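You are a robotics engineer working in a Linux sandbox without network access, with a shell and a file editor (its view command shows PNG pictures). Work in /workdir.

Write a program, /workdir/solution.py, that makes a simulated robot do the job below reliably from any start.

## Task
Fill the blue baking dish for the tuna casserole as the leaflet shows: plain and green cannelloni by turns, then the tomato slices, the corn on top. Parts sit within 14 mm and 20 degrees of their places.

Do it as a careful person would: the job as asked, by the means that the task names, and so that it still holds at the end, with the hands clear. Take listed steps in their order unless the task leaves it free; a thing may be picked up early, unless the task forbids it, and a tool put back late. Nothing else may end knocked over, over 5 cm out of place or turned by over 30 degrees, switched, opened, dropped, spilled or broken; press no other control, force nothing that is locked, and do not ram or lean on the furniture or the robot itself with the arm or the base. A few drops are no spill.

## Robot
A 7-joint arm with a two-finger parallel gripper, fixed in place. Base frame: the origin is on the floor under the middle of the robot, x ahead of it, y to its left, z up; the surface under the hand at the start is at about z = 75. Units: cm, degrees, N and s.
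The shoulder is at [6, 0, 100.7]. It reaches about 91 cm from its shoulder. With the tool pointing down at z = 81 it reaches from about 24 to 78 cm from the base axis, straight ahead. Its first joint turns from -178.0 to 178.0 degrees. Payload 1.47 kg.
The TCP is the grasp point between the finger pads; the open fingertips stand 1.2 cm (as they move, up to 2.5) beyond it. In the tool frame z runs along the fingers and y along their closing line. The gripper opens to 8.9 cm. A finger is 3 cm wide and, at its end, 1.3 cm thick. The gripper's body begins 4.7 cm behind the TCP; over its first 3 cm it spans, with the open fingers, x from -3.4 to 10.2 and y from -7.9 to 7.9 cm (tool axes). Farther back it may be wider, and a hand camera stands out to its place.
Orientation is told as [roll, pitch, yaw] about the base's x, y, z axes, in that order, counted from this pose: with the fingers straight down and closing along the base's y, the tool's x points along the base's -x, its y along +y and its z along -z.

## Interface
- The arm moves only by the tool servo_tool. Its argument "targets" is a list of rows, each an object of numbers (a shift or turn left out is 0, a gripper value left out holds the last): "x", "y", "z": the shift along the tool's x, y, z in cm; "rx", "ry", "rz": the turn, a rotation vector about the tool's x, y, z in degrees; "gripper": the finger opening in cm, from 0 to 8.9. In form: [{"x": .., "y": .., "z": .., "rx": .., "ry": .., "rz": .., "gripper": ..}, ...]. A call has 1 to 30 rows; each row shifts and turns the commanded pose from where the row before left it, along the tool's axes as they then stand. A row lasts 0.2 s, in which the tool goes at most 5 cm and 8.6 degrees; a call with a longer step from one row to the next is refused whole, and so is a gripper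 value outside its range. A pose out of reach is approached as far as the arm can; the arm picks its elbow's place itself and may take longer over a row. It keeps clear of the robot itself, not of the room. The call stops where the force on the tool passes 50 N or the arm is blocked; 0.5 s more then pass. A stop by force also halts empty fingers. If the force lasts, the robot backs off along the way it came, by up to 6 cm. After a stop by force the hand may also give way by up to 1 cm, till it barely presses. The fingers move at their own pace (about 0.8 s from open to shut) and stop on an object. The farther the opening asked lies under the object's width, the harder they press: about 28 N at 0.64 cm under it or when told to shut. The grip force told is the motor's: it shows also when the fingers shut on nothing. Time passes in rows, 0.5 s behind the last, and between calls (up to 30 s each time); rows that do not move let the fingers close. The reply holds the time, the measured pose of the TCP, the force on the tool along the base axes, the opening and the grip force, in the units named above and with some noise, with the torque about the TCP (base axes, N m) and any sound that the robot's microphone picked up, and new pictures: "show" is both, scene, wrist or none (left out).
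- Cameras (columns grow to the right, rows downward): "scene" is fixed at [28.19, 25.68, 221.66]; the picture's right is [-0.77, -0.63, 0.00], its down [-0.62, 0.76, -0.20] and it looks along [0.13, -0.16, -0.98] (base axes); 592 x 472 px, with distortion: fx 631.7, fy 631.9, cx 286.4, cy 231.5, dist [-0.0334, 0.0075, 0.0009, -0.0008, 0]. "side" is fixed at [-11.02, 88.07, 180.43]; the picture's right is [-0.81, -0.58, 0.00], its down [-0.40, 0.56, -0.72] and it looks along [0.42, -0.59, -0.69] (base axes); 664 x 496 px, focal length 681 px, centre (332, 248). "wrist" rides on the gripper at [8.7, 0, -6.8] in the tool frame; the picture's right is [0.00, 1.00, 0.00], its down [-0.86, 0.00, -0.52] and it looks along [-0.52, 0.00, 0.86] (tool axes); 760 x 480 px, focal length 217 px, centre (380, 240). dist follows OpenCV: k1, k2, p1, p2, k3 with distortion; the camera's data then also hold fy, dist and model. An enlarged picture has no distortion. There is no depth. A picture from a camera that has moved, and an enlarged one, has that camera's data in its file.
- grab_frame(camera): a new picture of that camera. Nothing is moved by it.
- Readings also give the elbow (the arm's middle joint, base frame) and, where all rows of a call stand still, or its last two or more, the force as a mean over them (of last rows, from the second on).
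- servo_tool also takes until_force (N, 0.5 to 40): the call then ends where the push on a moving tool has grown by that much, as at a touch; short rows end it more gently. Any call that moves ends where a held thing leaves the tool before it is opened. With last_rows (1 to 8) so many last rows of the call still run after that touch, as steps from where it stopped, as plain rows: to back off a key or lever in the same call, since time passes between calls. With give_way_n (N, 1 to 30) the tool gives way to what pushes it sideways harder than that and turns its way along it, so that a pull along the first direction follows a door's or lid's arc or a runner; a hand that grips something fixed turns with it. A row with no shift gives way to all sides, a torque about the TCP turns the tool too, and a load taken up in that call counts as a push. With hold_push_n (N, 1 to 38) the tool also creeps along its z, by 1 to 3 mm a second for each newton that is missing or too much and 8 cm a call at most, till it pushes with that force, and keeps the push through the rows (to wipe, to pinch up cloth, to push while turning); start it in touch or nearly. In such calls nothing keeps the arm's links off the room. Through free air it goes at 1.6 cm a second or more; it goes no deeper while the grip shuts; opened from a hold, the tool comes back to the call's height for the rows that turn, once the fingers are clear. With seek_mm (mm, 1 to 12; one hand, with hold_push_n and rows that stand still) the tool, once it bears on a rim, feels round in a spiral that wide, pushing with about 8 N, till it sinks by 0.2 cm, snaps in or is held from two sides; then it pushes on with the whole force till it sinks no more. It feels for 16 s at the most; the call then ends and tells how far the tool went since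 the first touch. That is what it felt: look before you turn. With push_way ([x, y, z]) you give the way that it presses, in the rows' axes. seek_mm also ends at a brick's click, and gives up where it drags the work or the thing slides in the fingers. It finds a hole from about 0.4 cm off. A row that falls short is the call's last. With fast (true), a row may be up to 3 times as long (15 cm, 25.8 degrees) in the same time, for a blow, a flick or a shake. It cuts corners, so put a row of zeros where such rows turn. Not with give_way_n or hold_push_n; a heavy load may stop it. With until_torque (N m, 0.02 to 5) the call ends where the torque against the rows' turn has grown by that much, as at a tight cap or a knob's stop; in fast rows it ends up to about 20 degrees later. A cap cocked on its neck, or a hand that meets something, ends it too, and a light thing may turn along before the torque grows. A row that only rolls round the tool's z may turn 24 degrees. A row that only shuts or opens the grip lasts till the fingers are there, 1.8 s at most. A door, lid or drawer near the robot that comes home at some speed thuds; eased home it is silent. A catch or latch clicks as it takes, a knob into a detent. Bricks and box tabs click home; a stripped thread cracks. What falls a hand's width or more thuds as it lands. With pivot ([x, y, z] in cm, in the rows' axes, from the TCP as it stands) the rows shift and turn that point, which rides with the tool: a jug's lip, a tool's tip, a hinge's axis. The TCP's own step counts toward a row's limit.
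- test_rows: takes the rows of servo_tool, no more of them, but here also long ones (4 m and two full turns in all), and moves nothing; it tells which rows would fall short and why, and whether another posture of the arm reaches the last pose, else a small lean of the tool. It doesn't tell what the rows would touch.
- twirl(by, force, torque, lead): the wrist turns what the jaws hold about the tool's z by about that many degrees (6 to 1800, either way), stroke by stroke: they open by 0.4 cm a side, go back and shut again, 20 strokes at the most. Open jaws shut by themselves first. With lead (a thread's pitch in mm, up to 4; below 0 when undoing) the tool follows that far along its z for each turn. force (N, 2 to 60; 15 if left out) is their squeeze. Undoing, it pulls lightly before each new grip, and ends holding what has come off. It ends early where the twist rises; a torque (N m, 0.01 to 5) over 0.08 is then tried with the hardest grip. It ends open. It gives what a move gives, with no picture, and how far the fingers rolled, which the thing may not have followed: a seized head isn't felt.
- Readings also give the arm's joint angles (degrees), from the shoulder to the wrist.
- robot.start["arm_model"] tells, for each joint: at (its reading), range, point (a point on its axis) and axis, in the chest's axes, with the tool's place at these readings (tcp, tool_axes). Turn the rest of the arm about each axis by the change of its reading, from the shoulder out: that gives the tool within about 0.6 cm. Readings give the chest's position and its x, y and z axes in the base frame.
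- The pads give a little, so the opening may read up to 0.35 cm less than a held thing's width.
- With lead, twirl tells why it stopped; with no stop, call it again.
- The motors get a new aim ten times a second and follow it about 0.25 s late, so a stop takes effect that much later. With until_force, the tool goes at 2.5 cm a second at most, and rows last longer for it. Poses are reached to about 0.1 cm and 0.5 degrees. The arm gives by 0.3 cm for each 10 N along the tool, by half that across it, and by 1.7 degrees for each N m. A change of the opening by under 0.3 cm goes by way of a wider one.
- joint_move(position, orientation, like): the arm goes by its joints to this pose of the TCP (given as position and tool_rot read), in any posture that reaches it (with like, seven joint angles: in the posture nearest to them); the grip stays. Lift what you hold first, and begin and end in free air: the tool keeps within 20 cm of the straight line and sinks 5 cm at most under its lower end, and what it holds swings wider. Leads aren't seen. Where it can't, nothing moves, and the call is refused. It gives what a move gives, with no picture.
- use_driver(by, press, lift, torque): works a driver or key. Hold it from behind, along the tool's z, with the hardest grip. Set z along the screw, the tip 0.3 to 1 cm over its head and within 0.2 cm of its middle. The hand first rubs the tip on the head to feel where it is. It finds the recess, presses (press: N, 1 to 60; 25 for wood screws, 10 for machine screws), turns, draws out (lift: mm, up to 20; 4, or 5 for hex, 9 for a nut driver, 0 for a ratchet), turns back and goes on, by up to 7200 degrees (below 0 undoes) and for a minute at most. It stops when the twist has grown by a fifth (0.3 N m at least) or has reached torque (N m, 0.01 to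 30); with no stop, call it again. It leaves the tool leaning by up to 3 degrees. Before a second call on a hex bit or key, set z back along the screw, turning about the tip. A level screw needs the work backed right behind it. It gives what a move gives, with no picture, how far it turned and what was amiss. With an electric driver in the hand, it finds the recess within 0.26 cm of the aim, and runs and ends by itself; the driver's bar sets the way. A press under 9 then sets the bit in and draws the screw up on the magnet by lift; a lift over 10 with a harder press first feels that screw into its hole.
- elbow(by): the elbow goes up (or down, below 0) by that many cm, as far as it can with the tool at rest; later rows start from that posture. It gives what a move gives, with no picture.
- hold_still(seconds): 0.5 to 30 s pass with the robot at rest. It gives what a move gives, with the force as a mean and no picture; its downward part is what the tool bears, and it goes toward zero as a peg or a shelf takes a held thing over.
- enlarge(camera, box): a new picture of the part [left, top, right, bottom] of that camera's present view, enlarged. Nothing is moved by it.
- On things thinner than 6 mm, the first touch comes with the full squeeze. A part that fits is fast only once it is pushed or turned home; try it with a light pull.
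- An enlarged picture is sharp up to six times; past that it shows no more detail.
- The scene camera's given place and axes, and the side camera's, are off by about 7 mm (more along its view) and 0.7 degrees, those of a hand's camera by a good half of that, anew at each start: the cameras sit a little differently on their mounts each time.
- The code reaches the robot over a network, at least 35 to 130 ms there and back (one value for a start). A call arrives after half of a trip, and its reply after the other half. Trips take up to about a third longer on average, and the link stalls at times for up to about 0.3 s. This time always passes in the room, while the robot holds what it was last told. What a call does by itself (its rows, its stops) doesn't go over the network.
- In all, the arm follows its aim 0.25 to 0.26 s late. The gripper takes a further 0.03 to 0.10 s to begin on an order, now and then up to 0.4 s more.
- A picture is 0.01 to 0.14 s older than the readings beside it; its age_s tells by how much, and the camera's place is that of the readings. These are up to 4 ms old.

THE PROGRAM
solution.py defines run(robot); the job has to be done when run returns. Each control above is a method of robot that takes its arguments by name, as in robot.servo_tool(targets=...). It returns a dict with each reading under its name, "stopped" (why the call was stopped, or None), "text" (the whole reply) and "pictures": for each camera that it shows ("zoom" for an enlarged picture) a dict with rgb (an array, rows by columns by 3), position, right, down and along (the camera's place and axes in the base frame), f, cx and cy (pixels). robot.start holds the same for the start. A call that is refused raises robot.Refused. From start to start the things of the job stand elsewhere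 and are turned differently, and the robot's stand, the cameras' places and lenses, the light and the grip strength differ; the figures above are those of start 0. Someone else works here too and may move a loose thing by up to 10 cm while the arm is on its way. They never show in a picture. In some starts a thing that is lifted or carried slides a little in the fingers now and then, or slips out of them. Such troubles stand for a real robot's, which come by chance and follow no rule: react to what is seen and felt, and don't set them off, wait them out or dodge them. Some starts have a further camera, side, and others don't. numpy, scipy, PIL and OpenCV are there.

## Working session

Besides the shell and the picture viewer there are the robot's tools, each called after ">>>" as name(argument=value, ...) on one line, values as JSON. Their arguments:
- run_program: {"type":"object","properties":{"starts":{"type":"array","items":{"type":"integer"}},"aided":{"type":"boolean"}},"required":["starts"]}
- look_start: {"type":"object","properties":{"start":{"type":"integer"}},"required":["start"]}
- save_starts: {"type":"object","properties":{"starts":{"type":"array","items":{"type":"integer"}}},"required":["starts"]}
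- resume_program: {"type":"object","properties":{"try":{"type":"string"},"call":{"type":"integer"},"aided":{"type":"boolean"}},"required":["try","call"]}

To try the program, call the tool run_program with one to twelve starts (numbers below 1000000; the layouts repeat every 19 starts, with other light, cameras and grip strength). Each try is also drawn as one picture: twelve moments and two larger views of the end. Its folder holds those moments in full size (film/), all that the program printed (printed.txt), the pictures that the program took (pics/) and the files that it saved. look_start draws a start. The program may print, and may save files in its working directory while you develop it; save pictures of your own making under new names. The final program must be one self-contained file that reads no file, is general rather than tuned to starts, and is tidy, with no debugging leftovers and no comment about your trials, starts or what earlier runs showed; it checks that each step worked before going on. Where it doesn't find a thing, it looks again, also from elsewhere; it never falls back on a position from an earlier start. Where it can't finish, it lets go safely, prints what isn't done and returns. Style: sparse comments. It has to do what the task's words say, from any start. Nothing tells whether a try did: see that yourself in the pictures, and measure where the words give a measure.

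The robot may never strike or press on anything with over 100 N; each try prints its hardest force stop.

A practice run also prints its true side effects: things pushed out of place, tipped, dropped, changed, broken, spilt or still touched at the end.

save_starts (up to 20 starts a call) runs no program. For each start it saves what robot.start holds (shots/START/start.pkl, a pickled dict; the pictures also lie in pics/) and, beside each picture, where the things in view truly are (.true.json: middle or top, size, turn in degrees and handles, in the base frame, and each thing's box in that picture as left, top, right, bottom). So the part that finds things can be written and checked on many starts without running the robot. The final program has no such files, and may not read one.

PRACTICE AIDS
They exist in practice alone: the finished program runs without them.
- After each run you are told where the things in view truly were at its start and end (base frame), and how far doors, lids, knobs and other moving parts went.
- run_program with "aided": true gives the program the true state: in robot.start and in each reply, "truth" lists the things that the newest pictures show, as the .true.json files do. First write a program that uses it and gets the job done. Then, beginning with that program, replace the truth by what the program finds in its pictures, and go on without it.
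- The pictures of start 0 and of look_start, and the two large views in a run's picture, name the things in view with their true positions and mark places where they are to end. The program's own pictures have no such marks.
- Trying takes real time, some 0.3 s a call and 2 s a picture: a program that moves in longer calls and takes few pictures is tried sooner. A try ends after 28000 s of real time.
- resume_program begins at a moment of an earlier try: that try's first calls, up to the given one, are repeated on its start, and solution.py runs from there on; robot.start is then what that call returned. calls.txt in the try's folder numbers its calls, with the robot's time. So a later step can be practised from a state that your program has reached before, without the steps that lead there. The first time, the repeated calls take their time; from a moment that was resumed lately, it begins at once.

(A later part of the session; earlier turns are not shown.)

```bash
cd /workdir && cat src/a_vision.py
```

```text
"""Fill the baking dish as the leaflet shows: cannelloni by turns, tomato slices, corn.

Everything is found with the wrist camera, by fitting the outlines of the known shapes.
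Units are cm and degrees, in the robot's base frame unless a name says otherwise.
"""
import functools
import itertools
from collections import Counter
from dataclasses import dataclass, replace

import cv2
import numpy as np
from scipy.optimize import least_squares
from scipy.spatial.transform import Rotation

UP = np.array([0.0, 0.0, 1.0])
SHOULDER = np.array([6.0, 0.0, 100.7])
TABLE = 75.0
BOARDS = {"white": 0.8, "brown": 1.0}
DISH_RIM = 6.2
DISH_OUTER, DISH_INNER = np.array([12.05, 7.35]), np.array([11.45, 6.6])
SIZE = {"plain": np.array([10.5, 3.06, 2.32]), "green": np.array([10.5, 3.06, 2.2]),
        "tomato": np.array([5.12, 5.12, 0.96]), "corn": np.array([4.05, 4.05, 1.8])}
TUBES = ("plain", "green")
LEAFLET_WIDTH, LEAFLET_HEIGHT, LEAFLET_LEAN, LEAFLET_DEPTH = 42.0, 30.0, 30.0, 20.0
# Middle (across, up) and slant of each dish drawn on the leaflet.
LEAFLET_DRAWINGS = [(-13.7, 18.9, -13), (-0.3, 18.9, -13), (13.2, 18.9, -13),
                    (-13.7, 5.8, -13), (-0.2, 7.0, -13), (13.3, 6.4, 0)]

FINGERS_DOWN = np.diag([1.0, -1.0, -1.0])
REPORTED_ZERO = np.diag([-1.0, 1.0, -1.0])
CARRY_HEIGHT = TABLE + DISH_RIM + 3.3
SURVEY_HEIGHT = 110.0
RELEASE_GAP = 0.45


# ---------------------------------------------------------------- geometry

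def turn(vector):
    return Rotation.from_rotvec(vector, degrees=True).as_matrix()


def heading(angle):
    return np.array([np.cos(np.radians(angle)), np.sin(np.radians(angle)), 0.0])


def bearing(vector):
    return np.degrees(np.arctan2(vector[1], vector[0]))


def azimuth(point):
    return bearing(point - SHOULDER)


def wrap(angle, period=360.0):
    return (angle + period / 2) % period - period / 2


def flat_distance(a, b):
    return float(np.hypot(a[0] - b[0], a[1] - b[1]))


def at_height(points, z):
    return np.asarray(points) * (1, 1, 0) + UP * z


def ramp(x, low, high):
    return np.clip((x - low) / (high - low), 0.0, 1.0)


def box_distance(points, half, rounding=0.0):
    """Signed distance to a rounded box about the origin, in any number of dimensions."""
    q = np.abs(points) - np.asarray(half) + rounding
    return np.linalg.norm(np.maximum(q, 0), axis=-1) + np.minimum(q.max(axis=-1), 0) - rounding


@dataclass(eq=False)
class Pose:
    """A place and its axes (columns). Things lie with z up and x along their length."""
    at: np.ndarray
    axes: np.ndarray
    kind: str = ""

    def world(self, points):
        return np.asarray(points) @ self.axes.T + self.at

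    def local(self, points):
        return (np.asarray(points) - self.at) @ self.axes

    def moved(self, change):
        """Shifted along its own axes and, with three more numbers, turned about them."""
        axes = self.axes @ turn(change[3:]) if len(change) > 3 else self.axes
        return Pose(self.world(change[:3]), axes, self.kind)

    def carrying(self, inner):
        return Pose(self.world(inner.at), self.axes @ inner.axes, inner.kind)

    def relative(self, other):
        return Pose(self.local(other.at), self.axes.T @ other.axes, other.kind)

    @property
    def yaw(self):
        return bearing(self.axes[:, 0])

    @property
    def tilt(self):
        return np.degrees(np.arccos(min(1.0, abs(self.axes[2, 2]))))


def lying(at, yaw=0.0, kind=""):
    return Pose(np.array(at, float), turn(UP * yaw), kind)


def rings(kind):
    """Closed curves whose convex hull is the thing's shape."""
    t = np.linspace(0, 2 * np.pi, 48, endpoint=False) + np.pi / 48
    c, s = np.cos(t), np.sin(t)
    if kind == "dish":
        def ring(inset, z):
            corner = 1.5 - inset
            return np.c_[np.sign(c) * (DISH_OUTER[0] - 1.5) + corner * c,
                         np.sign(s) * (DISH_OUTER[1] - 1.5) + corner * s, np.full_like(t, z)]
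        return [ring(0.0, DISH_RIM - 0.25), ring(0.15, DISH_RIM), ring(0.5, 0.3)]
    x, y, z = SIZE[kind] / 2
    if kind in TUBES:
        c, s = np.sign(c) * np.abs(c) ** 0.8, np.sign(s) * np.abs(s) ** 0.8
        return [np.c_[np.full_like(t, end), y * c, z * s] for end in (-x, x)]
    return [np.c_[x * c, y * s, np.full_like(t, level)] for level in (0.1 - z, z - 0.1)]


RINGS = {kind: rings(kind) for kind in ("dish", *SIZE)}


# ---------------------------------------------------------------- the hand's shape

def tip_reach(opening):
    """How far the fingertips stand beyond the TCP; the fingers swing on 5.5 cm links."""
    return np.sqrt(5.5 ** 2 - (opening / 2 - 0.9) ** 2) - 3.0


def hand_blocks(opening):
    """Convex pieces of the hand in the tool frame, each as a list of corners."""
    tip, pad = tip_reach(opening), opening / 2
    blocks = []
    for side in (-1, 1):
        for width, profile in ((1.5, [(0, 0), (0.75, 0), (0.75, 4), (0, 4)]),
                               (1.0, [(0.7, 0.8), (1.35, 0.8), (1.6, 4.5), (0.2, 4.5)]),
                               (1.6, [(0.2, 4.2), (1.6, 4.2), (4.6, 7.2), (-0.3, 7.2)])):
            blocks.append(np.array([(x, side * (pad + out), tip - back)
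                                    for x in (-width, width) for out, back in profile]))
    blocks.append(np.array(list(itertools.product((-3.5, 3.5), (-5.2, 5.2), (-4.7, -7.5)))))
    return blocks


# ---------------------------------------------------------------- pictures

class View:
    """A wrist picture with its colour maps; `mount` corrects the camera's given pose."""

    def __init__(self, picture, tool, opening, mount, wood=None):
        self.rgb = picture["rgb"].astype(np.float32)
        self.focal = picture["f"]
        self.centre = np.array([picture["cx"], picture["cy"]]) - 0.5
        self.given = Pose(np.array(picture["position"], float),
                          np.array([picture[k] for k in ("right", "down", "along")], float).T)
        self.tool, self.opening = tool, opening
        self.sort_colours(wood)
        self.remount(mount)

    def sort_colours(self, wood):
        smooth = cv2.GaussianBlur(self.rgb, (0, 0), 0.7)
        logs = np.log(smooth + 4)
        a, b, light = logs[..., 0] - logs[..., 1], logs[..., 1] - logs[..., 2], smooth.max(axis=2)
        # The table top serves as the colour reference.
        guess, reach = ((0.25, 0.42), (0.13, 0.2)) if wood is None else (wood, (0.06, 0.1))
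        wooden = (abs(a - guess[0]) < reach[0]) & (abs(b - guess[1]) < reach[1]) & (light > 90)
        if wooden.sum() > 8000:
            wood = tuple(float(np.median(c[wooden])) for c in (a, b, light))
        self.wood = wood
        wood = wood or (0.24, 0.37, 180.0)
        a, b, light = a - wood[0] + 0.24, b - wood[1] + 0.37, light / wood[2]
        # Shaded flanks take on the table's hue.
        lit, shade = ramp(light, 0.12, 0.2), ramp(light, 0.8, 0.4)
        warm = ramp(a + 0.1 * b, -0.01, 0.04) * lit
        overexposed_wood = ramp(smooth[..., 0], 246, 252) * ramp(smooth[..., 1], 230, 220)
        green = ramp(a - 0.13 * shade * ramp(b, 0.45, 0.65), -0.03, -0.09) * ramp(b, 0.1, 0.22) * lit
        self.maps = {
            "plain": (warm * ramp(b - 2.1 * a + 0.13 * shade, -0.06, 0.02) * ramp(b, 0.13, 0.2)
                      * ramp(b, 0.72, 0.6) * (1 - overexposed_wood)),
            "corn": warm * ramp(b - 2.1 * a, -0.06, 0.02) * ramp(b, 0.45, 0.62) * (1 - green),
            "green": green,
            "tomato": (ramp(a, 0.06, 0.14) * ramp(light, 0.3, 0.45)
                       * ramp(b - a * (0.33 + 0.3 * ramp(a, 0.55, 0.75)), 0.06, -0.02)),
            "dish": ramp(a + b, -0.1, -0.3) * ramp(b, 0.0, -0.08),
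            "white": ramp(np.hypot(a, b), 0.2, 0.13) * ramp(light, 0.5, 0.65),
            "brown": (ramp(a, 0.22, 0.28) * ramp(a, 0.7, 0.6) * ramp(b - a, 0.02, -0.04)
                      * ramp(b - 0.3 * a, -0.02, 0.04) * ramp(light, 1.0, 0.9)),
        }

    def remount(self, mount):
        self.camera = self.given.carrying(Pose(mount[:3], turn(mount[3:])))
        self.hand = np.zeros(self.rgb.shape[:2], np.float32)
        for block in hand_blocks(self.opening):
            self.paint(self.hand, self.tool.world(block))
        self.calibrated = bool(mount.any())
        margin = 5 if self.calibrated else 41
        self.hand = cv2.dilate(self.hand, np.ones((margin, margin), np.uint8))

    def paint(self, mask, points):
        """Fill the picture of the points' convex hull, cut off just in front of the camera."""
        depth = self.camera.local(points)[:, 2] - 1.0
        ahead, behind = depth > 0, depth <= 0
        if not ahead.any():
            return
        share = depth[ahead, None] / (depth[ahead, None] - depth[behind])
        cuts = points[ahead, None] + share[..., None] * (points[behind] - points[ahead, None])
        pixels = self.project(np.vstack([points[ahead], cuts.reshape(-1, 3)]))
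        hull = cv2.convexHull(pixels.astype(np.float32))
        cv2.fillConvexPoly(mask, np.round(hull).astype(np.int32), 1.0)

    def project(self, points, camera=None):
        q = (camera or self.camera).local(points)
        return self.centre + self.focal * q[..., :2] / np.maximum(q[..., 2:], 0.01)

    def scale(self, points):
        """Pixels per cm at these points."""
        return self.focal / np.maximum(self.camera.local(points)[..., 2], 1.0)

    def hidden(self, covers=()):
        """Mask of what the hand and these things cover; a "rim" covers all outside the dish."""
        mask = self.hand.copy()
        for cover in covers:
            patch = np.zeros_like(mask)
            self.paint(patch, cover.world(corners(cover.kind)))
            mask = np.maximum(mask, 1 - patch if cover.kind == "rim" else patch)
        return mask

    def in_sight(self, thing, hidden):
        """The share of the thing's outline that nothing covers."""
        pixels = self.project(thing.world(corners(thing.kind)))
        return 1.0 - float(sample(hidden, pixels, 1.0).mean())

    def filled(self, part, hidden):
        """The share of the part's picture that has its colour, or glare."""
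        patch = np.zeros_like(hidden)
        self.paint(patch, part.world(corners(part.kind) * 0.85))
        patch *= 1 - hidden
        return float(np.sum(np.maximum(self.maps[part.kind], self.maps["white"]) * patch) / max(patch.sum(), 1.0))


def corners(kind):
    if kind == "rim":
        return RINGS["dish"][1] * (*(1 - 0.5 / DISH_OUTER), 1)
    if kind != "leaflet":
        return np.vstack(RINGS[kind])
    sheet = leaflet_points(np.array(list(itertools.product((-1, 1), (0, 1))))
                           * (LEAFLET_WIDTH / 2, LEAFLET_HEIGHT))
    return np.vstack([sheet, sheet * (1, 1, 0)])


def top_of(part):
    return part.world(corners(part.kind))[:, 2].max()


def sample(image, pixels, outside=0.0):
    grid = np.clip(pixels, -9, 9999).astype(np.float32)
    flat = grid.reshape(-1, 2)
    rows = np.resize(flat, (-(-len(flat) // 1024), 1024, 2))
    values = cv2.remap(image, rows, None, cv2.INTER_LINEAR,
                       borderMode=cv2.BORDER_CONSTANT, borderValue=outside)
    return values.reshape(-1, *image.shape[2:])[:len(flat)].reshape(grid.shape[:-1] + image.shape[2:])


def plan_grid(middle, radius, z, cell):
    steps = np.arange(-radius, radius + cell / 2, cell)
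    x, y = np.meshgrid(middle[0] + steps, middle[1] + steps)
    return np.dstack([x, y, np.full_like(x, z)])


# ---------------------------------------------------------------- outline fitting

def outline(view, thing):
    """Points (in the thing's frame) on the border of its colour, with outward pixel normals."""
    curves = RINGS[thing.kind]
    if thing.kind in TUBES:
        # The filling shows at the ends, so only the arcs that face the camera count.
        ring = curves[0]
        edge = np.roll(ring, -1, 0) - np.roll(ring, 1, 0)
        facing = np.einsum("ij,ij->i", np.cross(edge, (1, 0, 0)),
                           thing.local(view.camera.at) - ring) > 0
        first = np.argmax(facing & ~np.roll(facing, 1))
        arc = (first + np.arange(max(facing.sum(), 2))) % len(ring)
        loop = np.vstack([curves[0][arc], curves[1][arc[::-1]]])
    else:
        cloud = np.vstack(curves)
        pixels = view.project(thing.world(cloud)).astype(np.float32)
        loop = cloud[cv2.convexHull(pixels, returnPoints=False)[:, 0]]
    loop = np.vstack([loop, loop[:1]])
    strides = np.diff(loop, axis=0)
    if thing.kind != "dish":
        # Foreshortened stretches get fewer points.
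        sight_line = thing.local(view.camera.at) / np.linalg.norm(view.camera.at - thing.at)
        strides = strides - 0.9 * np.outer(strides @ sight_line, sight_line)
    length = np.r_[0, np.cumsum(np.linalg.norm(strides, axis=1))]
    stations = np.linspace(0, length[-1], 160 if thing.kind == "dish" else 64, endpoint=False)

    def along(shift):
        return np.column_stack([np.interp((stations + shift) % length[-1], length, c) for c in loop.T])

    points = along(0.0)
    pixels = view.project(thing.world(points))
    tangent = view.project(thing.world(along(0.1))) - view.project(thing.world(along(-0.1)))
    normals = tangent[:, ::-1] * (1, -1) / (np.linalg.norm(tangent, axis=1, keepdims=True) + 1e-9)
    normals *= np.sign(np.sum(normals * (pixels - pixels.mean(axis=0))))
    keep = view.camera.local(thing.world(points))[:, 2] > 2.0
    if thing.kind == "dish":
        keep &= (points[:, 2] > DISH_RIM - 0.5) & (abs(points[:, 1]) > 4.2)
    return points[keep], pixels[keep], normals[keep]


def find_edges(view, thing, hidden, reach):
    """Search across the outline, `reach` cm each way, for the end of the thing's colour."""
    points, pixels, normals = outline(view, thing)
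    clear = sample(hidden, pixels[:, None] + normals[:, None] * np.array([[-3], [0], [3]]), 1.0)
    clear = clear.max(axis=1) < 0.5 if len(points) else np.zeros(0, bool)
    points, pixels, normals = points[clear], pixels[clear], normals[clear]
    if len(points) < 3:
        return points[:0], pixels[:0], normals[:0], 0
    # A tube's place along its length is the least sure, so its ends are sought farther off.
    stretch = 1.0 + 1.2 * ((thing.kind in TUBES and reach > 0.5) & (abs(points[:, 0]) > 5.2))
    span = np.clip(reach * stretch * view.scale(thing.world(points)), 2.0, 50.0)
    offsets = np.arange(-2 * int(span.max()) - 8, 2 * int(span.max()) + 9) / 2
    probes = pixels[:, None] + normals[:, None] * offsets[:, None]
    colour, rgb = sample(view.maps[thing.kind], probes), sample(view.rgb, probes)
    step = cv2.filter2D(colour, -1, np.array([[1.0] * 6 + [0] + [-1.0] * 6]) / 6)
    step[cv2.dilate(sample(hidden, probes, 1.0), np.ones((1, 7), np.uint8)) > 0.5] = 0
    distance = abs(offsets) / span[:, None]
    best = np.argmax(step * (distance <= 1) * (1 - 0.3 * distance), axis=1)
    rows = np.arange(len(points))
    found = (step[rows, best] > 0.35) & (distance[rows, best] <= 1)
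    # The steepest change of the raw colours nearby places the edge within a pixel.
    slope = np.sum(np.gradient(rgb, axis=1) ** 2, axis=2) ** 2
    slope *= abs(offsets - offsets[best, None]) <= 1.5
    shift = (slope @ offsets) / (slope.sum(axis=1) + 1e-6)
    edges = pixels + normals * shift[:, None]
    return points[found], edges[found], (normals / stretch[:, None])[found], len(points)


def misfit(view, thing, edges, camera=None):
    points, pixels, normals, _ = edges
    return np.sum((view.project(thing.world(points), camera) - pixels) * normals, axis=1)


def fit(thing, views, freedom, covers=(), reaches=(1.2, 0.6, 0.3, 0.25)):
    """Fit a thing to its edges; `freedom` is the spread allowed along and about its axes.

    Returns the pose and the share of the visible outline that bears it out.
    """
    freedom = np.array(freedom, float)
    masks = [view.hidden(covers) for view in views]
    change = np.zeros(6)
    for reach in reaches:
        pose = thing.moved(change * freedom)
        edges = [find_edges(view, pose, mask, reach) for view, mask in zip(views, masks)]
        if sum(len(e[0]) for e in edges) < 12:
            return thing, 0.0

        def errors(c):
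            moved = thing.moved(c * freedom)
            return np.concatenate([misfit(v, moved, e) for v, e in zip(views, edges)])

        spread = max(0.8, 0.35 * reach * float(np.mean([v.scale(pose.at) for v in views])))
        error = errors(change)
        slopes = np.column_stack([(errors(change + d) - error) * 100 for d in np.eye(6) / 100])
        step = np.zeros(6)
        for _ in range(6):
            weighted = slopes.T * (0.3 / spread ** 2 / (1 + ((error + slopes @ step) / spread) ** 2) ** 2)
            step = -np.linalg.solve(weighted @ slopes + np.eye(6), weighted @ error + change)
        change += step
    pose = thing.moved(change * freedom)
    shares = [np.sum(abs(misfit(v, pose, e)) < max(1.2, 0.12 * v.scale(pose.at))) / max(e[3], 24)
              for v, e in zip(views, edges)]
    return pose, float(min(shares))


def fit_part(part, views, covers=(), **options):
    swing = (3, 8, 20) if part.kind in TUBES else (10, 10, 0)
    part, share = fit(part, views, (2, 2, 1, *swing), covers, **options)
    return (part if part.axes[2, 2] >= 0 else replace(part, axes=part.axes @ FINGERS_DOWN)), share


def slid_to(part, z, view):
    """The part moved along the line of sight to this height."""
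    eye = view.camera.at
    return replace(part, at=eye + (part.at - eye) * (z - eye[2]) / (part.at[2] - eye[2]))


def fit_unsure(guess, view, covers):
    """Fit a part from a rough guess; it may also lie higher, rolled, slanted or on edge."""
    best = fit_part(guess, [view], covers)
    if guess.kind in TUBES:
        slides = [(-1.8, 0, 0), (1.8, 0, 0)]
        slants = [(slide, 0, 0, 0, pitch, 0) for slide in (-1, 1) for pitch in (0, -30, 30)]
    else:
        slides = []
        slants = [(0, 0, 0, *heading(angle) * tilt) for tilt in (45, 90) for angle in range(0, 360, tilt)]
    raised = [slid_to(guess, guess.at[2] + rise, view) for rise in (1.2, 4.5)]
    for starts, enough, margin in (([best[0].moved(slide) for slide in slides], 0.9, 0.03),
                                   (raised, 0.8, 0.1),
                                   ([pose.moved(slant) for pose in raised for slant in slants], 0.8, 0.15)):
        if starts and best[1] < enough:
            other = max((fit_part(start, [view], covers) for start in starts), key=lambda result: result[1])
            best = other if other[1] > max(best[1] + margin, 0.65) else best
    return best


def fit_held(part, view):
    """A held part can only have slid and swung between the pads."""
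    unmoved = fit(part, [view], (0.4, 0.1, 0.2, 1, 3, 1), reaches=(0.5, 0.3, 0.25))
    if unmoved[1] > 0.8:
        return unmoved
    guesses = [part.moved(np.array([slide, 0, 0, 0, swing, 0]))
               for slide in (0, -1.5, 1.5) for swing in (0, -25, 25)]
    slid = max((fit(guess, [view], (2, 0.1, 1, 1, 15, 1)) for guess in guesses), key=lambda result: result[1])
    return slid if slid[1] > unmoved[1] + 0.1 else unmoved


def fit_dish(dish, views, covers=(), reaches=(1.5, 0.8, 0.4, 0.25)):
    lift = 0.0 if views[0].calibrated else 1.0
    return fit(dish, views, (3, 3, lift, 0, 0, 15), covers, reaches)


def calibrate(dish, views, mount):
    """Find how the camera sits on its mount, from views of the dish from several sides."""
    spread = np.array([0.5, 0.5, 0.5, 0.5, 0.5, 0.5, 5, 5, 20])
    values = np.r_[mount, 0, 0, 0]

    def placed(v):
        return dish.moved(np.array([v[6], v[7], 0, 0, 0, v[8]]))

    for reach in (2.0, 1.2, 0.6, 0.3, 0.25):
        edges = [find_edges(view, placed(values), view.hand, reach) for view in views]

        def errors(v):
            offset = Pose(v[:3], turn(v[3:6]))
            return np.concatenate([misfit(view, placed(v), e, view.given.carrying(offset))
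                                   for view, e in zip(views, edges)])

        values = least_squares(lambda v: np.r_[errors(v) * 0.3, v / spread], values,
                               loss="soft_l1", f_scale=reach, x_scale=spread).x
        for view in views:
            view.remount(values[:6])
    share = np.sum(abs(errors(values)) < 1.5) / max(sum(e[3] for e in edges), 100)
    return values[:6], placed(values), float(share)


# ---------------------------------------------------------------- finding things

def stencil(kind, yaw, cell):
    """Kernel that answers 1 to a patch of this outline standing alone."""
    radius = 17.0 if kind == "dish" else SIZE[kind][0] / 2 + 2.5
    points = plan_grid((0, 0), round(radius / cell) * cell, 0.0, cell) @ turn(UP * yaw)
    if kind == "dish":
        distance = box_distance(points[..., :2], DISH_OUTER, 1.5)
        inner, outer = (distance < -0.3) & (distance > -2.5), (distance > 1.2) & (distance < 3.2)
    else:
        half = SIZE[kind][:2] / 2
        distance = box_distance(points[..., :2], half, 0.3 if kind in TUBES else half[0])
        inner = (distance < -0.1) & (distance > (-9 if kind in TUBES else -0.7))
        outer = (distance > 0.7) & (distance < 1.6)
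    return (inner / inner.sum() - outer / outer.sum()).astype(np.float32)


def spot(view, kind, middle, radius, z, hidden, least, limit=12):
    """Rough poses of things of one kind, from a plan of the picture at height z."""
    cell = 0.6 if kind == "dish" else 0.3
    grid = plan_grid(middle, radius, z, cell)
    pixels = view.project(grid)
    plan = sample(view.maps[kind], pixels) * (1 - sample(hidden, pixels, 1.0))
    plan[view.scale(grid) < 2.5] = 0
    yaws = np.arange(0, 180, 10) if kind in ("dish", *TUBES) else np.zeros(1)
    answers = np.array([cv2.filter2D(plan, -1, stencil(kind, yaw, cell)) for yaw in yaws])
    score = answers.max(axis=0)
    found = []
    while len(found) < limit and score.max() > least:
        peak = np.unravel_index(np.argmax(score), score.shape)
        thing = lying(grid[peak], yaws[np.argmax(answers[:, peak[0], peak[1]])], kind)
        found.append(thing)
        half = DISH_OUTER if kind == "dish" else SIZE[kind][:2] / 2
        score[box_distance(thing.local(grid)[..., :2], half) < 0.6] = 0
    return found


def find_dish(view, middle, radius, covers=(), guesses=()):
    best, support = None, 0.55
    for guess in [*guesses, *spot(view, "dish", middle, radius, TABLE + 4.5, view.hidden(covers), 0.35, 4)]:
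        dish, share = fit_dish(replace(guess, at=at_height(guess.at, TABLE)), [view], covers)
        if share > support:
            best, support = replace(dish, at=at_height(dish.at, TABLE)), share
    return best


def coincide(part, other, distance):
    """Whether two sightings are of the same part."""
    along, across = abs((other.at - part.at) @ turn(UP * part.yaw))[:2]
    if part.kind in TUBES and abs(wrap(part.yaw - other.yaw, 180)) < 30:
        along = max(0.0, along - 4.0)
    return part.kind == other.kind and np.hypot(along, across) < distance


def find_parts(view, kind, middle, radius, base, covers=()):
    """Parts of one kind that lie on something at about the height `base`."""
    height, hidden = SIZE[kind][2], view.hidden(covers)
    found = []
    for guess in spot(view, kind, middle, radius, base + 0.7 * height, hidden, 0.3):
        if view.in_sight(guess, hidden) < 0.6:
            continue
        part, share = fit_unsure(guess.moved(UP * -0.2 * height), view, covers)
        eye = part.local(view.camera.at)
        plausible = view.filled(part, hidden) > 0.7 and abs(eye[0]) < 0.9 * np.linalg.norm(eye)
        if (share > 0.55 and TABLE - 1.0 < part.at[2] < TABLE + 10.0 and view.in_sight(part, hidden) > 0.75
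                and (plausible or kind not in TUBES)):
            found.append((share, part))
    found.sort(key=lambda entry: -entry[0])
    parts = []
    for _, part in found:
        if not any(coincide(part, other, 1.5) for other in parts):
            parts.append(part)
    return parts


def leaflet_points(marks):
    """Places on the sheet (across, up) in the leaflet's frame, whose y points to its back."""
    lean = np.radians(LEAFLET_LEAN)
    return np.c_[marks[:, 0], marks[:, 1] * np.sin(lean), marks[:, 1] * np.cos(lean)]


def leaflet_marks():
    frame = np.array([(x, y) for x in (-3, 0, 3) for y in (-2.7, 2.7)] + [(-4.9, 0), (4.9, 0)])
    blue = np.vstack([frame @ turn(UP * slant)[:2, :2].T + (x, y) for x, y, slant in LEAFLET_DRAWINGS])
    paper = np.array([(x, y) for x in (-20.3, -6.7, 6.7, 20.3) for y in np.arange(1.0, 24, 3)]
                     + [(x, 0.7) for x in np.arange(-18.0, 19, 3)])
    beside = np.array([(x, -0.9, 0.0) for x in np.arange(-20.0, 21, 4)])
    edges = leaflet_points(np.array([(x, y) for x in (-22.0, 22.0) for y in (1.0, 4, 8, 12, 16)]))
    return [("dish", leaflet_points(blue), 0.5), ("white", leaflet_points(paper), 0.5),
            ("white", np.vstack([beside, edges]), -0.4)]


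def find_leaflet(views, dish):
    """Search round the dish for the sheet whose margins and drawings fit the pictures."""
    def score(places, yaw, blur):
        total = np.zeros(len(places))
        for colour, marks, weight in leaflet_marks():
            points = places[:, None] + marks @ turn(UP * yaw).T
            seen, sums = 8.0, 0.0
            for view, maps in zip(views, blurred[blur]):
                pixels = view.project(points)
                visible = 1 - sample(view.hand, pixels, 1.0)
                seen = seen + visible.sum(axis=1)
                sums = sums + (sample(maps[colour], pixels) * visible).sum(axis=1)
            total += weight * sums / seen
        return total

    blurred = {blur: [{c: cv2.GaussianBlur(view.maps[c], (0, 0), blur) for c in ("dish", "white")}
                      for view in views] for blur in (4.0, 1.5)}
    middle, yaw = dish.at, azimuth(dish.at) - 90
    for radius, cell, swing, notch, blur in ((40, 2.0, 70, 7, 4.0), (3, 0.5, 6, 1.5, 1.5)):
        places = plan_grid(middle, radius, TABLE + 0.2, cell).reshape(-1, 3)
        yaws = yaw + np.arange(-swing, swing + 0.1, notch)
        scores = np.array([score(places, y, blur) for y in yaws])
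        i, j = np.unravel_index(np.argmax(scores), scores.shape)
        middle, yaw = places[j], yaws[i]
    return lying(middle, yaw, "leaflet"), float(scores.max())
```

```bash
cd /workdir && cat src/b_motion.py src/c_plans.py
```

```text
# ---------------------------------------------------------------- clearance and reach

def extrude(across, along):
    return (np.hypot(np.maximum(across, 0), np.maximum(along, 0))
            + np.minimum(np.maximum(across, along), 0))


def distance_to(thing, points):
    p = thing.local(points)
    if thing.kind == "dish":
        across = np.maximum(box_distance(p[..., :2], DISH_OUTER, 1.5), -box_distance(p[..., :2], DISH_INNER, 0.9))
        wall = extrude(across, p[..., 2] - DISH_RIM)
        return np.minimum(wall, box_distance(abs(p) - (13.0, 0, 5.2), (1.0, 3.3, 1.0)))
    if thing.kind == "leaflet":
        lean = np.radians(LEAFLET_LEAN)
        half = np.array([LEAFLET_WIDTH, LEAFLET_DEPTH, LEAFLET_HEIGHT * np.cos(lean)]) / 2
        block = box_distance(p - half * (0, 1, 1), half)
        return np.maximum(block, p[..., 2] * np.sin(lean) - p[..., 1] * np.cos(lean)) - 1.5
    half = SIZE[thing.kind] / 2
    if thing.kind in TUBES:
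        return extrude(box_distance(p[..., 1:], (1.55, 1.2), 0.9), abs(p[..., 0]) - half[0])
    return extrude(np.hypot(p[..., 0], p[..., 1]) - half[0], abs(p[..., 2]) - half[2])


def within(dish, points):
    return box_distance(dish.local(points)[..., :2], DISH_OUTER, 1.5) < -0.3


@functools.cache
def hand_balls(opening):
    """The hand's surface as balls in the tool frame: x, y, z and radius."""
    tip, pad = tip_reach(opening), opening / 2
    finger = [(x, out, back) for x in np.linspace(-1.5, 1.5, 5)
              for out in (0.0, 0.75) for back in (0.0, 1.3, 2.6, 3.9)]
    finger += [(x, 1.3 + 0.07 * back, back) for x in (-1, 0, 1) for back in (0.8, 1.7, 2.6, 3.5)]
    finger += [(x, out, back) for x in (-1.6, 0, 1.6)
               for out, back in ((1.6, 4.3), (2.0, 4.7), (2.4, 5.05), (3.2, 5.8), (4.0, 6.4), (4.7, 7.0))]
    balls = [(x, side * (pad + out), tip - back, 0.0) for side in (-1, 1) for x, out, back in finger]
    balls += [(x, y, -4.7, 0.0) for x in (-3.5, 0, 3.5) for y in np.linspace(-5.1, 5.1, 7)]
    balls += [(8.5, 0, -7.0, 2.3), (5.5, 0, -7.2, 2.5), (6.5, 0, -11.0, 3.0)]
    balls += [(0, 0, z, 5.5) for z in (-10.5, -14.5, -18.5, -22.5, -26.5)]
    return np.array(balls)


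def wrist_of(tool):
    return tool.world((0, 0, -24.7))


def clearance(tools, opening, things, held=None):
    """Least distance between the things and the hand, forearm and load at these tool poses."""
    balls = hand_balls(round(opening, 1))
    if held:
        load = held.world(np.vstack([corners(held.kind)[::6] * (share, 1, 1) for share in (1.0, 0.6, 0.2)]))
        balls = np.vstack([balls, np.c_[load, np.zeros(len(load))]])
    shares = np.array([[0.12], [0.24], [0.36]])
    points = np.array([np.vstack([tool.world(balls[:, :3]),
                                  wrist_of(tool) * (1 - shares) + (SHOULDER + UP * 12) * shares])
                       for tool in tools])
    radii = np.r_[balls[:, 3], 6.5, 6.5, 6.5]
    return min((float((distance_to(thing, points) - radii).min()) for thing in things), default=99.0)


def reach_margin(tool):
    """How much farther the arm could stretch or fold, or less than 0 where it can't get there."""
    span, z = wrist_of(tool) - SHOULDER, tool.axes[:, 2]
    along = span @ z
    across = np.linalg.norm(span - along * z)
    return min(64.6 - np.hypot(across - 7.6, along), np.hypot(*span[:2]) - 21.0,
               (145.0 - abs(posture(tool)[3])) / 5)


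# ---------------------------------------------------------------- moving

def tool_axes(facing, lean=(0.0, 0.0)):
    """Fingers down with the camera's side towards `facing`, then slanted along `lean`."""
    return turn([lean[1], -lean[0], 0]) @ turn(UP * facing) @ FINGERS_DOWN


def posture(tool):
    """Radius, azimuth, height, the wrist's twist from camera-outward, and the lean (x, y)."""
    lean = heading(bearing(tool.axes[:, 2]))[:2] * tool.tilt
    facing = bearing(turn([-lean[1], lean[0], 0]) @ tool.axes[:, 0])
    around = azimuth(tool.at)
    return np.r_[flat_distance(tool.at, SHOULDER), around, tool.at[2], wrap(facing - around), lean]


def stance(radius, around, z, twist=0.0, *lean):
    at = at_height(SHOULDER + radius * heading(around), z)
    return Pose(at, tool_axes(around + twist, lean or (0.0, 0.0)))


def steps(postures, stride=4.5):
    """Tool poses, a row apart, through these postures."""
    poses = []
    for a, b in itertools.pairwise(postures):
        d = b - a
        length = np.linalg.norm([d[0], max(a[0], b[0]) * np.radians(d[1]), d[2]])
        count = int(max(length / stride, np.linalg.norm([d[1] + d[3], d[4], d[5]]) / 7.0)) + 1
        poses += [stance(*(a + d * (i + 1) / count)) for i in range(count)]
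    return poses


def angle_between(a, b):
    return np.degrees(np.arccos(np.clip((np.trace(a.axes.T @ b.axes) - 1) / 2, -1, 1)))


def cheapest(options, penalty):
    """The (cost, option) with the least cost plus penalty; penalties are never negative."""
    best = (np.inf, None)
    for cost, option in sorted(options, key=lambda entry: entry[0]):
        if cost >= best[0]:
            break
        cost += penalty(option)
        if cost < best[0]:
            best = (cost, option)
    return best


def route(start, goal, opening, things, held):
    """The rows of the shortest low way that keeps clear of the things."""
    a, b = posture(start), posture(goal)
    wanted = min(1.5, *(clearance([end], opening, things, held) - 0.15 for end in (start, goal)))
    options = [(0.0, [a, b])]
    for inward, sideways, up in itertools.product((0, 5, 10, 16, 24), (0, -8, 8, -16, 16), (0, 3, 7, 25)):
        shift = np.array([-inward, sideways, up, 0, 0, 0])
        for early, late in ((0.3, 0.7), (0.0, 0.7), (0.3, 1.0), (0.0, 1.0)):
            cost = 1 + inward + abs(sideways) + 2 * up + late - early
            options.append((cost, [a, a + early * (b - a) + shift, a + late * (b - a) + shift, b]))

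    def penalty(postures):
        poses = steps(postures, 3.0)
        stretch = min(0.0, reach_margin(start)) - min(reach_margin(pose) for pose in poses)
        return 100 * max(0.0, wanted - clearance(poses, opening, things, held)) + 20 * max(0.0, stretch)

    return steps(cheapest(options, penalty)[1])


class Arm:
    def __init__(self, robot):
        self.robot = robot
        self.read(robot.start)

    def read(self, reply):
        self.reply, self.opening = reply, reply["opening"]
        rotation = Rotation.from_euler("xyz", reply["tool_rot"], degrees=True).as_matrix()
        self.tool = Pose(np.array(reply["position"], float), rotation @ REPORTED_ZERO)

    def unwind(self, goal):
        """Go to the goal in the posture that leaves the wrist free to turn both ways."""
        angles = Rotation.from_matrix(goal.axes @ REPORTED_ZERO).as_euler("xyz", degrees=True)
        self.read(self.robot.joint_move(position=goal.at.tolist(), orientation=angles.tolist(),
                                        like=[float(azimuth(goal.at)), -20, 0, 110, 0, 110, 0]))

    def follow(self, poses, opening=None, **options):
        """Returns whether the tool went all the way."""
        rows = []
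        for a, b in itertools.pairwise([self.tool, *poses]):
            step = a.relative(b)
            values = np.r_[step.at, Rotation.from_matrix(step.axes).as_rotvec(degrees=True)]
            rows.append(dict(zip(("x", "y", "z", "rx", "ry", "rz"), values.tolist())))
        if opening is not None:
            rows[0]["gripper"] = float(np.clip(opening, 0.0, 8.9))
        for first in range(0, len(rows), 30):
            self.read(self.robot.servo_tool(targets=rows[first:first + 30], **options))
            if self.reply["stopped"]:
                return False
        return True

    def go(self, goal, stride=4.5, opening=None, **options):
        return self.follow(steps([posture(self.tool), posture(goal)], stride), opening, **options)

    def feel(self, goal):
        """Move gently until something is touched. Returns how far short of the goal it ended."""
        way = goal.at - self.tool.at
        count = int(np.linalg.norm(way) / 0.3) + 1
        a, b = posture(self.tool), posture(goal)
        self.follow([stance(*(a + (b - a) * (i + 1) / count)) for i in range(count)], until_force=3.0)
        return float((goal.at - self.tool.at) @ way / (np.linalg.norm(way) + 1e-6))

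    def grip(self, opening):
        self.follow([self.tool, self.tool], opening)


# ---------------------------------------------------------------- planning

@dataclass
class Move:
    """Where the hand goes for a part: to grasp it or, with a shift, to push it."""
    tool: Pose
    opening: float
    shift: np.ndarray | None = None


def gripped_width(kind):
    return 3.1 if kind in TUBES else float(SIZE[kind][0]) + 0.05


def level_axes(part):
    """The part's axes without the roll and slight tilt that pictures can't tell."""
    if part.tilt < 4:
        return turn(UP * part.yaw)
    if part.kind not in TUBES:
        return part.axes
    x = part.axes[:, 0]
    y = heading(part.yaw + 90)
    return np.column_stack([x, y, np.cross(x, y)])


def board_tops(views, points):
    """Height of the table, or of a cutting board on it, under each point."""
    tops = np.full(len(points), TABLE)
    for view, (colour, thickness) in itertools.product(views, BOARDS.items()):
        pixels = view.project(at_height(points, TABLE + thickness))
        board = sample(view.maps[colour], pixels) * (1 - sample(view.hand, pixels, 1.0))
        tops[board > 0.5] = TABLE + thickness
    return tops


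def surroundings(point, things):
    """The dish and leaflet, and the parts near the point."""
    return ([thing for thing in things if thing.kind not in SIZE],
            [thing for thing in things if thing.kind in SIZE and distance_to(thing, point) < 16])


def fingertips(opening):
    return np.array([(x, side * (opening / 2 + out), tip_reach(opening))
                     for x in (-1.5, 0, 1.5) for side in (-1, 1) for out in (0.0, 0.75)])


def way_in(tool):
    return [tool.moved(UP * -back) for back in (0, 0.6, 1.2, 2.5, 4.5, 7, 10)]


def strain(tool, opening, present, failed):
    """Cost of a pose for the arm: its stretch, the wrist's twist, and failures at like poses."""
    balls = hand_balls(opening)
    margin = min(reach_margin(tool), reach_margin(tool.moved(UP * -10)))
    if margin < 0 or tool.tilt > 55 or (tool.world(balls[:, :3])[:, 2] - balls[:, 3]).min() < TABLE - 0.4:
        return np.inf
    repeats = sum(flat_distance(tool.at, old.at) < 2.5 and abs(tool.axes[:, 1] @ old.axes[:, 1]) > 0.9
                  for old in failed)
    twist = posture(tool)[3]
    return (0.5 * max(0.0, 1.2 - margin) + (twist / 120) ** 4 + 0.003 * abs(twist - posture(present)[3])
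            + 2 * repeats)


@functools.cache
def grasp_options(kind):
    """Ways to hold a part, as (cost, (tool pose in the part's frame, opening on the way in))."""
    width, options = gripped_width(kind), []
    if kind in TUBES:
        choices = itertools.product((0, 180), (0, -10, 10, -20, 20, -30, 30), (0, -7, 7, -14, 14, -19, 19, -24, 24),
                                    (0, -1.5, 1.5, -3, 3, -4.2, 4.2, -5.2, 5.2))
    else:
        choices = itertools.product(range(0, 360, 15), (0, -10, 10, -20, 20, -30, 30, 38, 45, 50), [0], [0])
    for spin, pitch, roll, shift in choices:
        sine, cosine = np.sin(np.radians(pitch)), np.cos(np.radians(pitch))
        if kind in TUBES:
            aside, depth = 0.0, 0.5 - 0.6 * abs(sine)
        else:
            # A slanted pad takes a slice near its low corner, which stays above the table.
            aside = np.clip(-3 * sine, -1.0, 1.0)
            depth = (SIZE[kind][2] / 2 - 0.2 - (1.5 - abs(aside)) * abs(sine)) / cosine
        hand = turn(UP * spin) @ FINGERS_DOWN @ turn([0, pitch, 0]) @ turn([roll, 0, 0])
        tool = Pose((shift, 0, 0) - hand @ (aside, 0, tip_reach(width) - depth), hand)
        cost = 0.03 * abs(pitch) + 0.05 * abs(roll) + 0.3 * abs(shift) + max(0.0, abs(shift) - 3)
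        options += [(cost + extra, (tool, round(width + slack, 1))) for slack, extra in ((1.8, 0.0), (1.1, 0.6))]
    return options


def plan_grasp(part, things, views, present, failed):
    """The (cost, move) of the safest grasp."""
    walls, parts = surroundings(part.at, things)
    dish = next(wall for wall in walls if wall.kind == "dish")
    frame, width = Pose(part.at, level_axes(part)), gripped_width(part.kind)
    floor = min(part.at[2] - SIZE[part.kind][2] / 2, TABLE + 1.0)

    def penalty(option):
        tool, opening = frame.carrying(option[0]), option[1]
        tips = tool.world(np.vstack([fingertips(opening), fingertips(width)]))
        astride = (within(dish, tips) != within(dish, part.at)) & (tips[:, 2] < TABLE + DISH_RIM)
        if astride.any() or clearance([tool], opening, parts) < -0.3:
            return np.inf
        off_walls = min(clearance(way_in(tool), opening, walls), clearance([tool], width, walls))
        room = min(off_walls, clearance(way_in(tool), opening, parts))
        if off_walls < 0 or room < -0.3:
            return np.inf
        tops = board_tops(views, tips)
        tops[(tops > TABLE) & (tops < floor + 0.4) & (part.tilt < 4)] = floor
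        sunk = max(0.0, float((tops - tips[:, 2]).max()))
        return (6 * max(0.0, 0.8 - room) ** 2 + 0.1 * max(0.0, 3.0 - room) + 4 * sunk
                + strain(tool, opening, present, failed))

    cost, option = cheapest(grasp_options(part.kind), penalty)
    return cost, option and Move(frame.carrying(option[0]), option[1])


def plan_push(part, shift, things, present, failed):
    """The (cost, move) by which the shut fingers push the part, low behind it if there is room."""
    walls, parts = surroundings(part.at, things)
    ahead, left = heading(bearing(shift)), heading(bearing(shift) + 90)
    top, options = top_of(part), []
    slants = [(roll, pitch) for roll in (0, 12, 22, -12) for pitch in (0, -15, 15)] + [(0, -35), (0, 35)]
    for facing, (roll, pitch) in itertools.product((90, -90), slants):
        axes = tool_axes(bearing(shift) + facing, (pitch * left - roll * ahead)[:2])
        # Depths count from the part's top to the middle of the leading edge.
        edge = (fingertips(0.0) @ axes[2]).min() + 1.5 * abs(axes[2, 0])
        for aside, depth in itertools.product((0, -0.7, 0.7, -1.4, 1.4), (0.7, 0.5, 0.3, -0.1)):
            cost = 0.02 * abs(roll) + 0.05 * abs(pitch) + abs(aside) + 8 * (0.7 - depth) ** 2
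            options.append((cost, Pose(at_height(part.at + aside * left, top - depth - edge), axes)))

    def behind(tool):
        back = 9.0 if clearance([tool], 0.0, [part]) < -0.05 else 0.0
        for _ in range(6 if back else 0):
            back -= clearance([Pose(tool.at - back * ahead, tool.axes)], 0.0, [part])
        return Pose(tool.at - back * ahead, tool.axes)

    def penalty(option):
        tool = behind(option)
        stroke = [Pose(tool.at + share * shift, tool.axes) for share in (0.3, 0.6, 1.0)]
        off_walls, off_parts = clearance(way_in(tool) + stroke, 0.0, walls), clearance(way_in(tool), 0.0, parts)
        if off_walls < 0.05 or off_parts < -0.15:
            return np.inf
        return 2 * max(0.0, 0.5 - off_walls) + max(0.0, 0.3 - off_parts) + strain(tool, 0.0, present, failed)

    cost, option = cheapest(options, penalty)
    return cost, option and Move(behind(option), 0.0, shift)


def plan_freeing(part, things, present, failed):
    """A push that takes a hemmed-in part to where it can be grasped, or None."""
    walls, parts = surroundings(part.at, things)
    dish = next(wall for wall in walls if wall.kind == "dish")
    points = part.world(corners(part.kind)[::3] * 0.85)
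    towards_edge = -heading(azimuth(dish.at))

    def blocked(shift):
        swept = np.vstack([points + share * shift for share in (0.3, 0.6, 1.0)])
        return ((within(dish, swept) != within(dish, part.at)).any()
                or any(distance_to(other, swept).min() < min(0.0, distance_to(other, points).min()) - 0.2
                       for other in walls + parts))

    def penalty(move):
        return max(0.0, plan_grasp(replace(part, at=part.at + move.shift), things, [], present, [])[0] - 5.0)

    shifts = [length * heading(part.yaw + angle) for length in (2.0, 4.5, 8.0) for angle in range(0, 360, 45)]
    pushes = [plan_push(part, shift, things, present, failed) for shift in shifts if not blocked(shift)]
    return cheapest([(cost + 0.3 * np.linalg.norm(move.shift) + 0.5 * max(0.0, move.shift @ towards_edge), move)
                     for cost, move in pushes if move], penalty)[1]


def as_gripped(tool, part):
    """The part in the tool frame once the pads have centred and squared it."""
    held = tool.relative(Pose(part.at, level_axes(part), part.kind))
    up = held.axes[:, 2]
    x = np.cross((0, 1, 0), up)
    x /= np.linalg.norm(x)
    return Pose(held.at * (1, 0, 1), np.column_stack([x, np.cross(up, x), up]), part.kind)


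def plan_lift(tool, held, things):
    """Where to take the part first: a little up, and out from under anything that overhangs it."""
    walls, parts = surroundings(tool.at, things)
    width = gripped_width(held.kind)
    wanted = min(0.8, clearance([tool], width, walls, held) - 0.1)

    def penalty(shift):
        out = [Pose(tool.at + shift * share, tool.axes) for share in (0.3, 0.6, 1.0)]
        away = [out[-1].moved(UP * -back) for back in np.arange(0.8, 8, 0.8)]
        return (50 * max(0.0, wanted - clearance(out, width, walls, held))
                + 50 * max(0.0, min(wanted, 0.0) - clearance(away, width, walls, held))
                + (shift[:2].any() and 2 * max(0.0, 1.5 - clearance(away, width, walls + parts, held))))

    shifts = [(0.0, UP * 1.0)] + [(length, UP * 1.0 + length * heading(angle))
                                  for length in (1.5, 3.0, 4.5, 6.5) for angle in range(0, 360, 30)]
    return Pose(tool.at + cheapest(shifts, penalty)[1], tool.axes)


def plan_release(aim, held, things, present, way=UP):
    """The (cost, (tool pose, fall)) that lets the held part go low and close to its aim.

    The hand comes and goes along `way`.
    """
    tube = held.kind in TUBES
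    if tube:
        spins, swings = (0, 180), itertools.product((0, -4, 4, -7, 7, -10, 10), (0, -7, 7))
        shifts, falls = [(0, 0)], np.arange(0, 2.5, 0.2)
    else:
        spins, swings = range(0, 360, 15), [(0, 0), (-5, 0), (5, 0), (0, -8), (0, 8)]
        shifts, falls = itertools.product((-0.5, -0.25, 0, 0.25, 0.5), repeat=2), (0, 0.3, 0.6)
    opening, twist = gripped_width(held.kind) + RELEASE_GAP, posture(present)[3]
    walls, parts = surroundings(aim.at, things)
    beside = [] if tube else [part for part in parts if part.at[2] > aim.at[2] - 0.7]
    arrived = flat_distance(present.at, aim.at) < 4

    places = []
    for x, y in shifts:
        place = aim.world((x, y, 0))
        gap = min((distance_to(part, at_height(place, part.at[2])) for part in beside), default=9.0)
        crowding = max(0.0, SIZE[held.kind][0] / 2 + 0.2 - gap) if beside else 0.0
        places.append((2 * np.hypot(x, y) + 4 * (x * x + y * y) + 12 * crowding, place))

    options = []
    for (roll, pitch), spin in itertools.product(swings, spins):
        hand = aim.axes @ turn(UP * spin) @ held.axes.T @ turn([roll, pitch, 0])
        offset = hand @ held.at
        tool = Pose(aim.at - offset, hand)
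        if reach_margin(tool) < 1.0:
            continue
        own = posture(tool)[3]
        cost = (0.01 * (roll ** 2 + pitch ** 2) + 0.02 * tool.tilt + (own / 120) ** 4
                + 0.002 * abs(own - twist) + 1.5 * (arrived and abs(own - twist) > 20))
        options += [(cost + extra + fall * (0.5 if tube else 3), (place - offset, hand, fall))
                    for extra, place in places for fall in falls]

    def penalty(option):
        at, hand, fall = option
        tools = [Pose(at + UP * fall + way * rise, hand) for rise in (0, 0.4, 0.8, 2, 3.5, 6)]
        room = clearance(tools, opening - RELEASE_GAP, walls)
        return (20 * max(0.0, 0.15 - room) + 4 * max(0.0, (0.4 if tube else 1.0) - room) ** 2
                + 8 * max(0.0, (-0.1 if tube else 0.05) - clearance(tools[:1], opening, parts))
                + max(0.0, 0.5 - clearance(tools[:1], opening, beside)))

    cost, option = cheapest(options, penalty)
    if option is None:
        return cost, None
    at, hand, fall = option
    return cost, (Pose(at + UP * fall, hand), fall)
```

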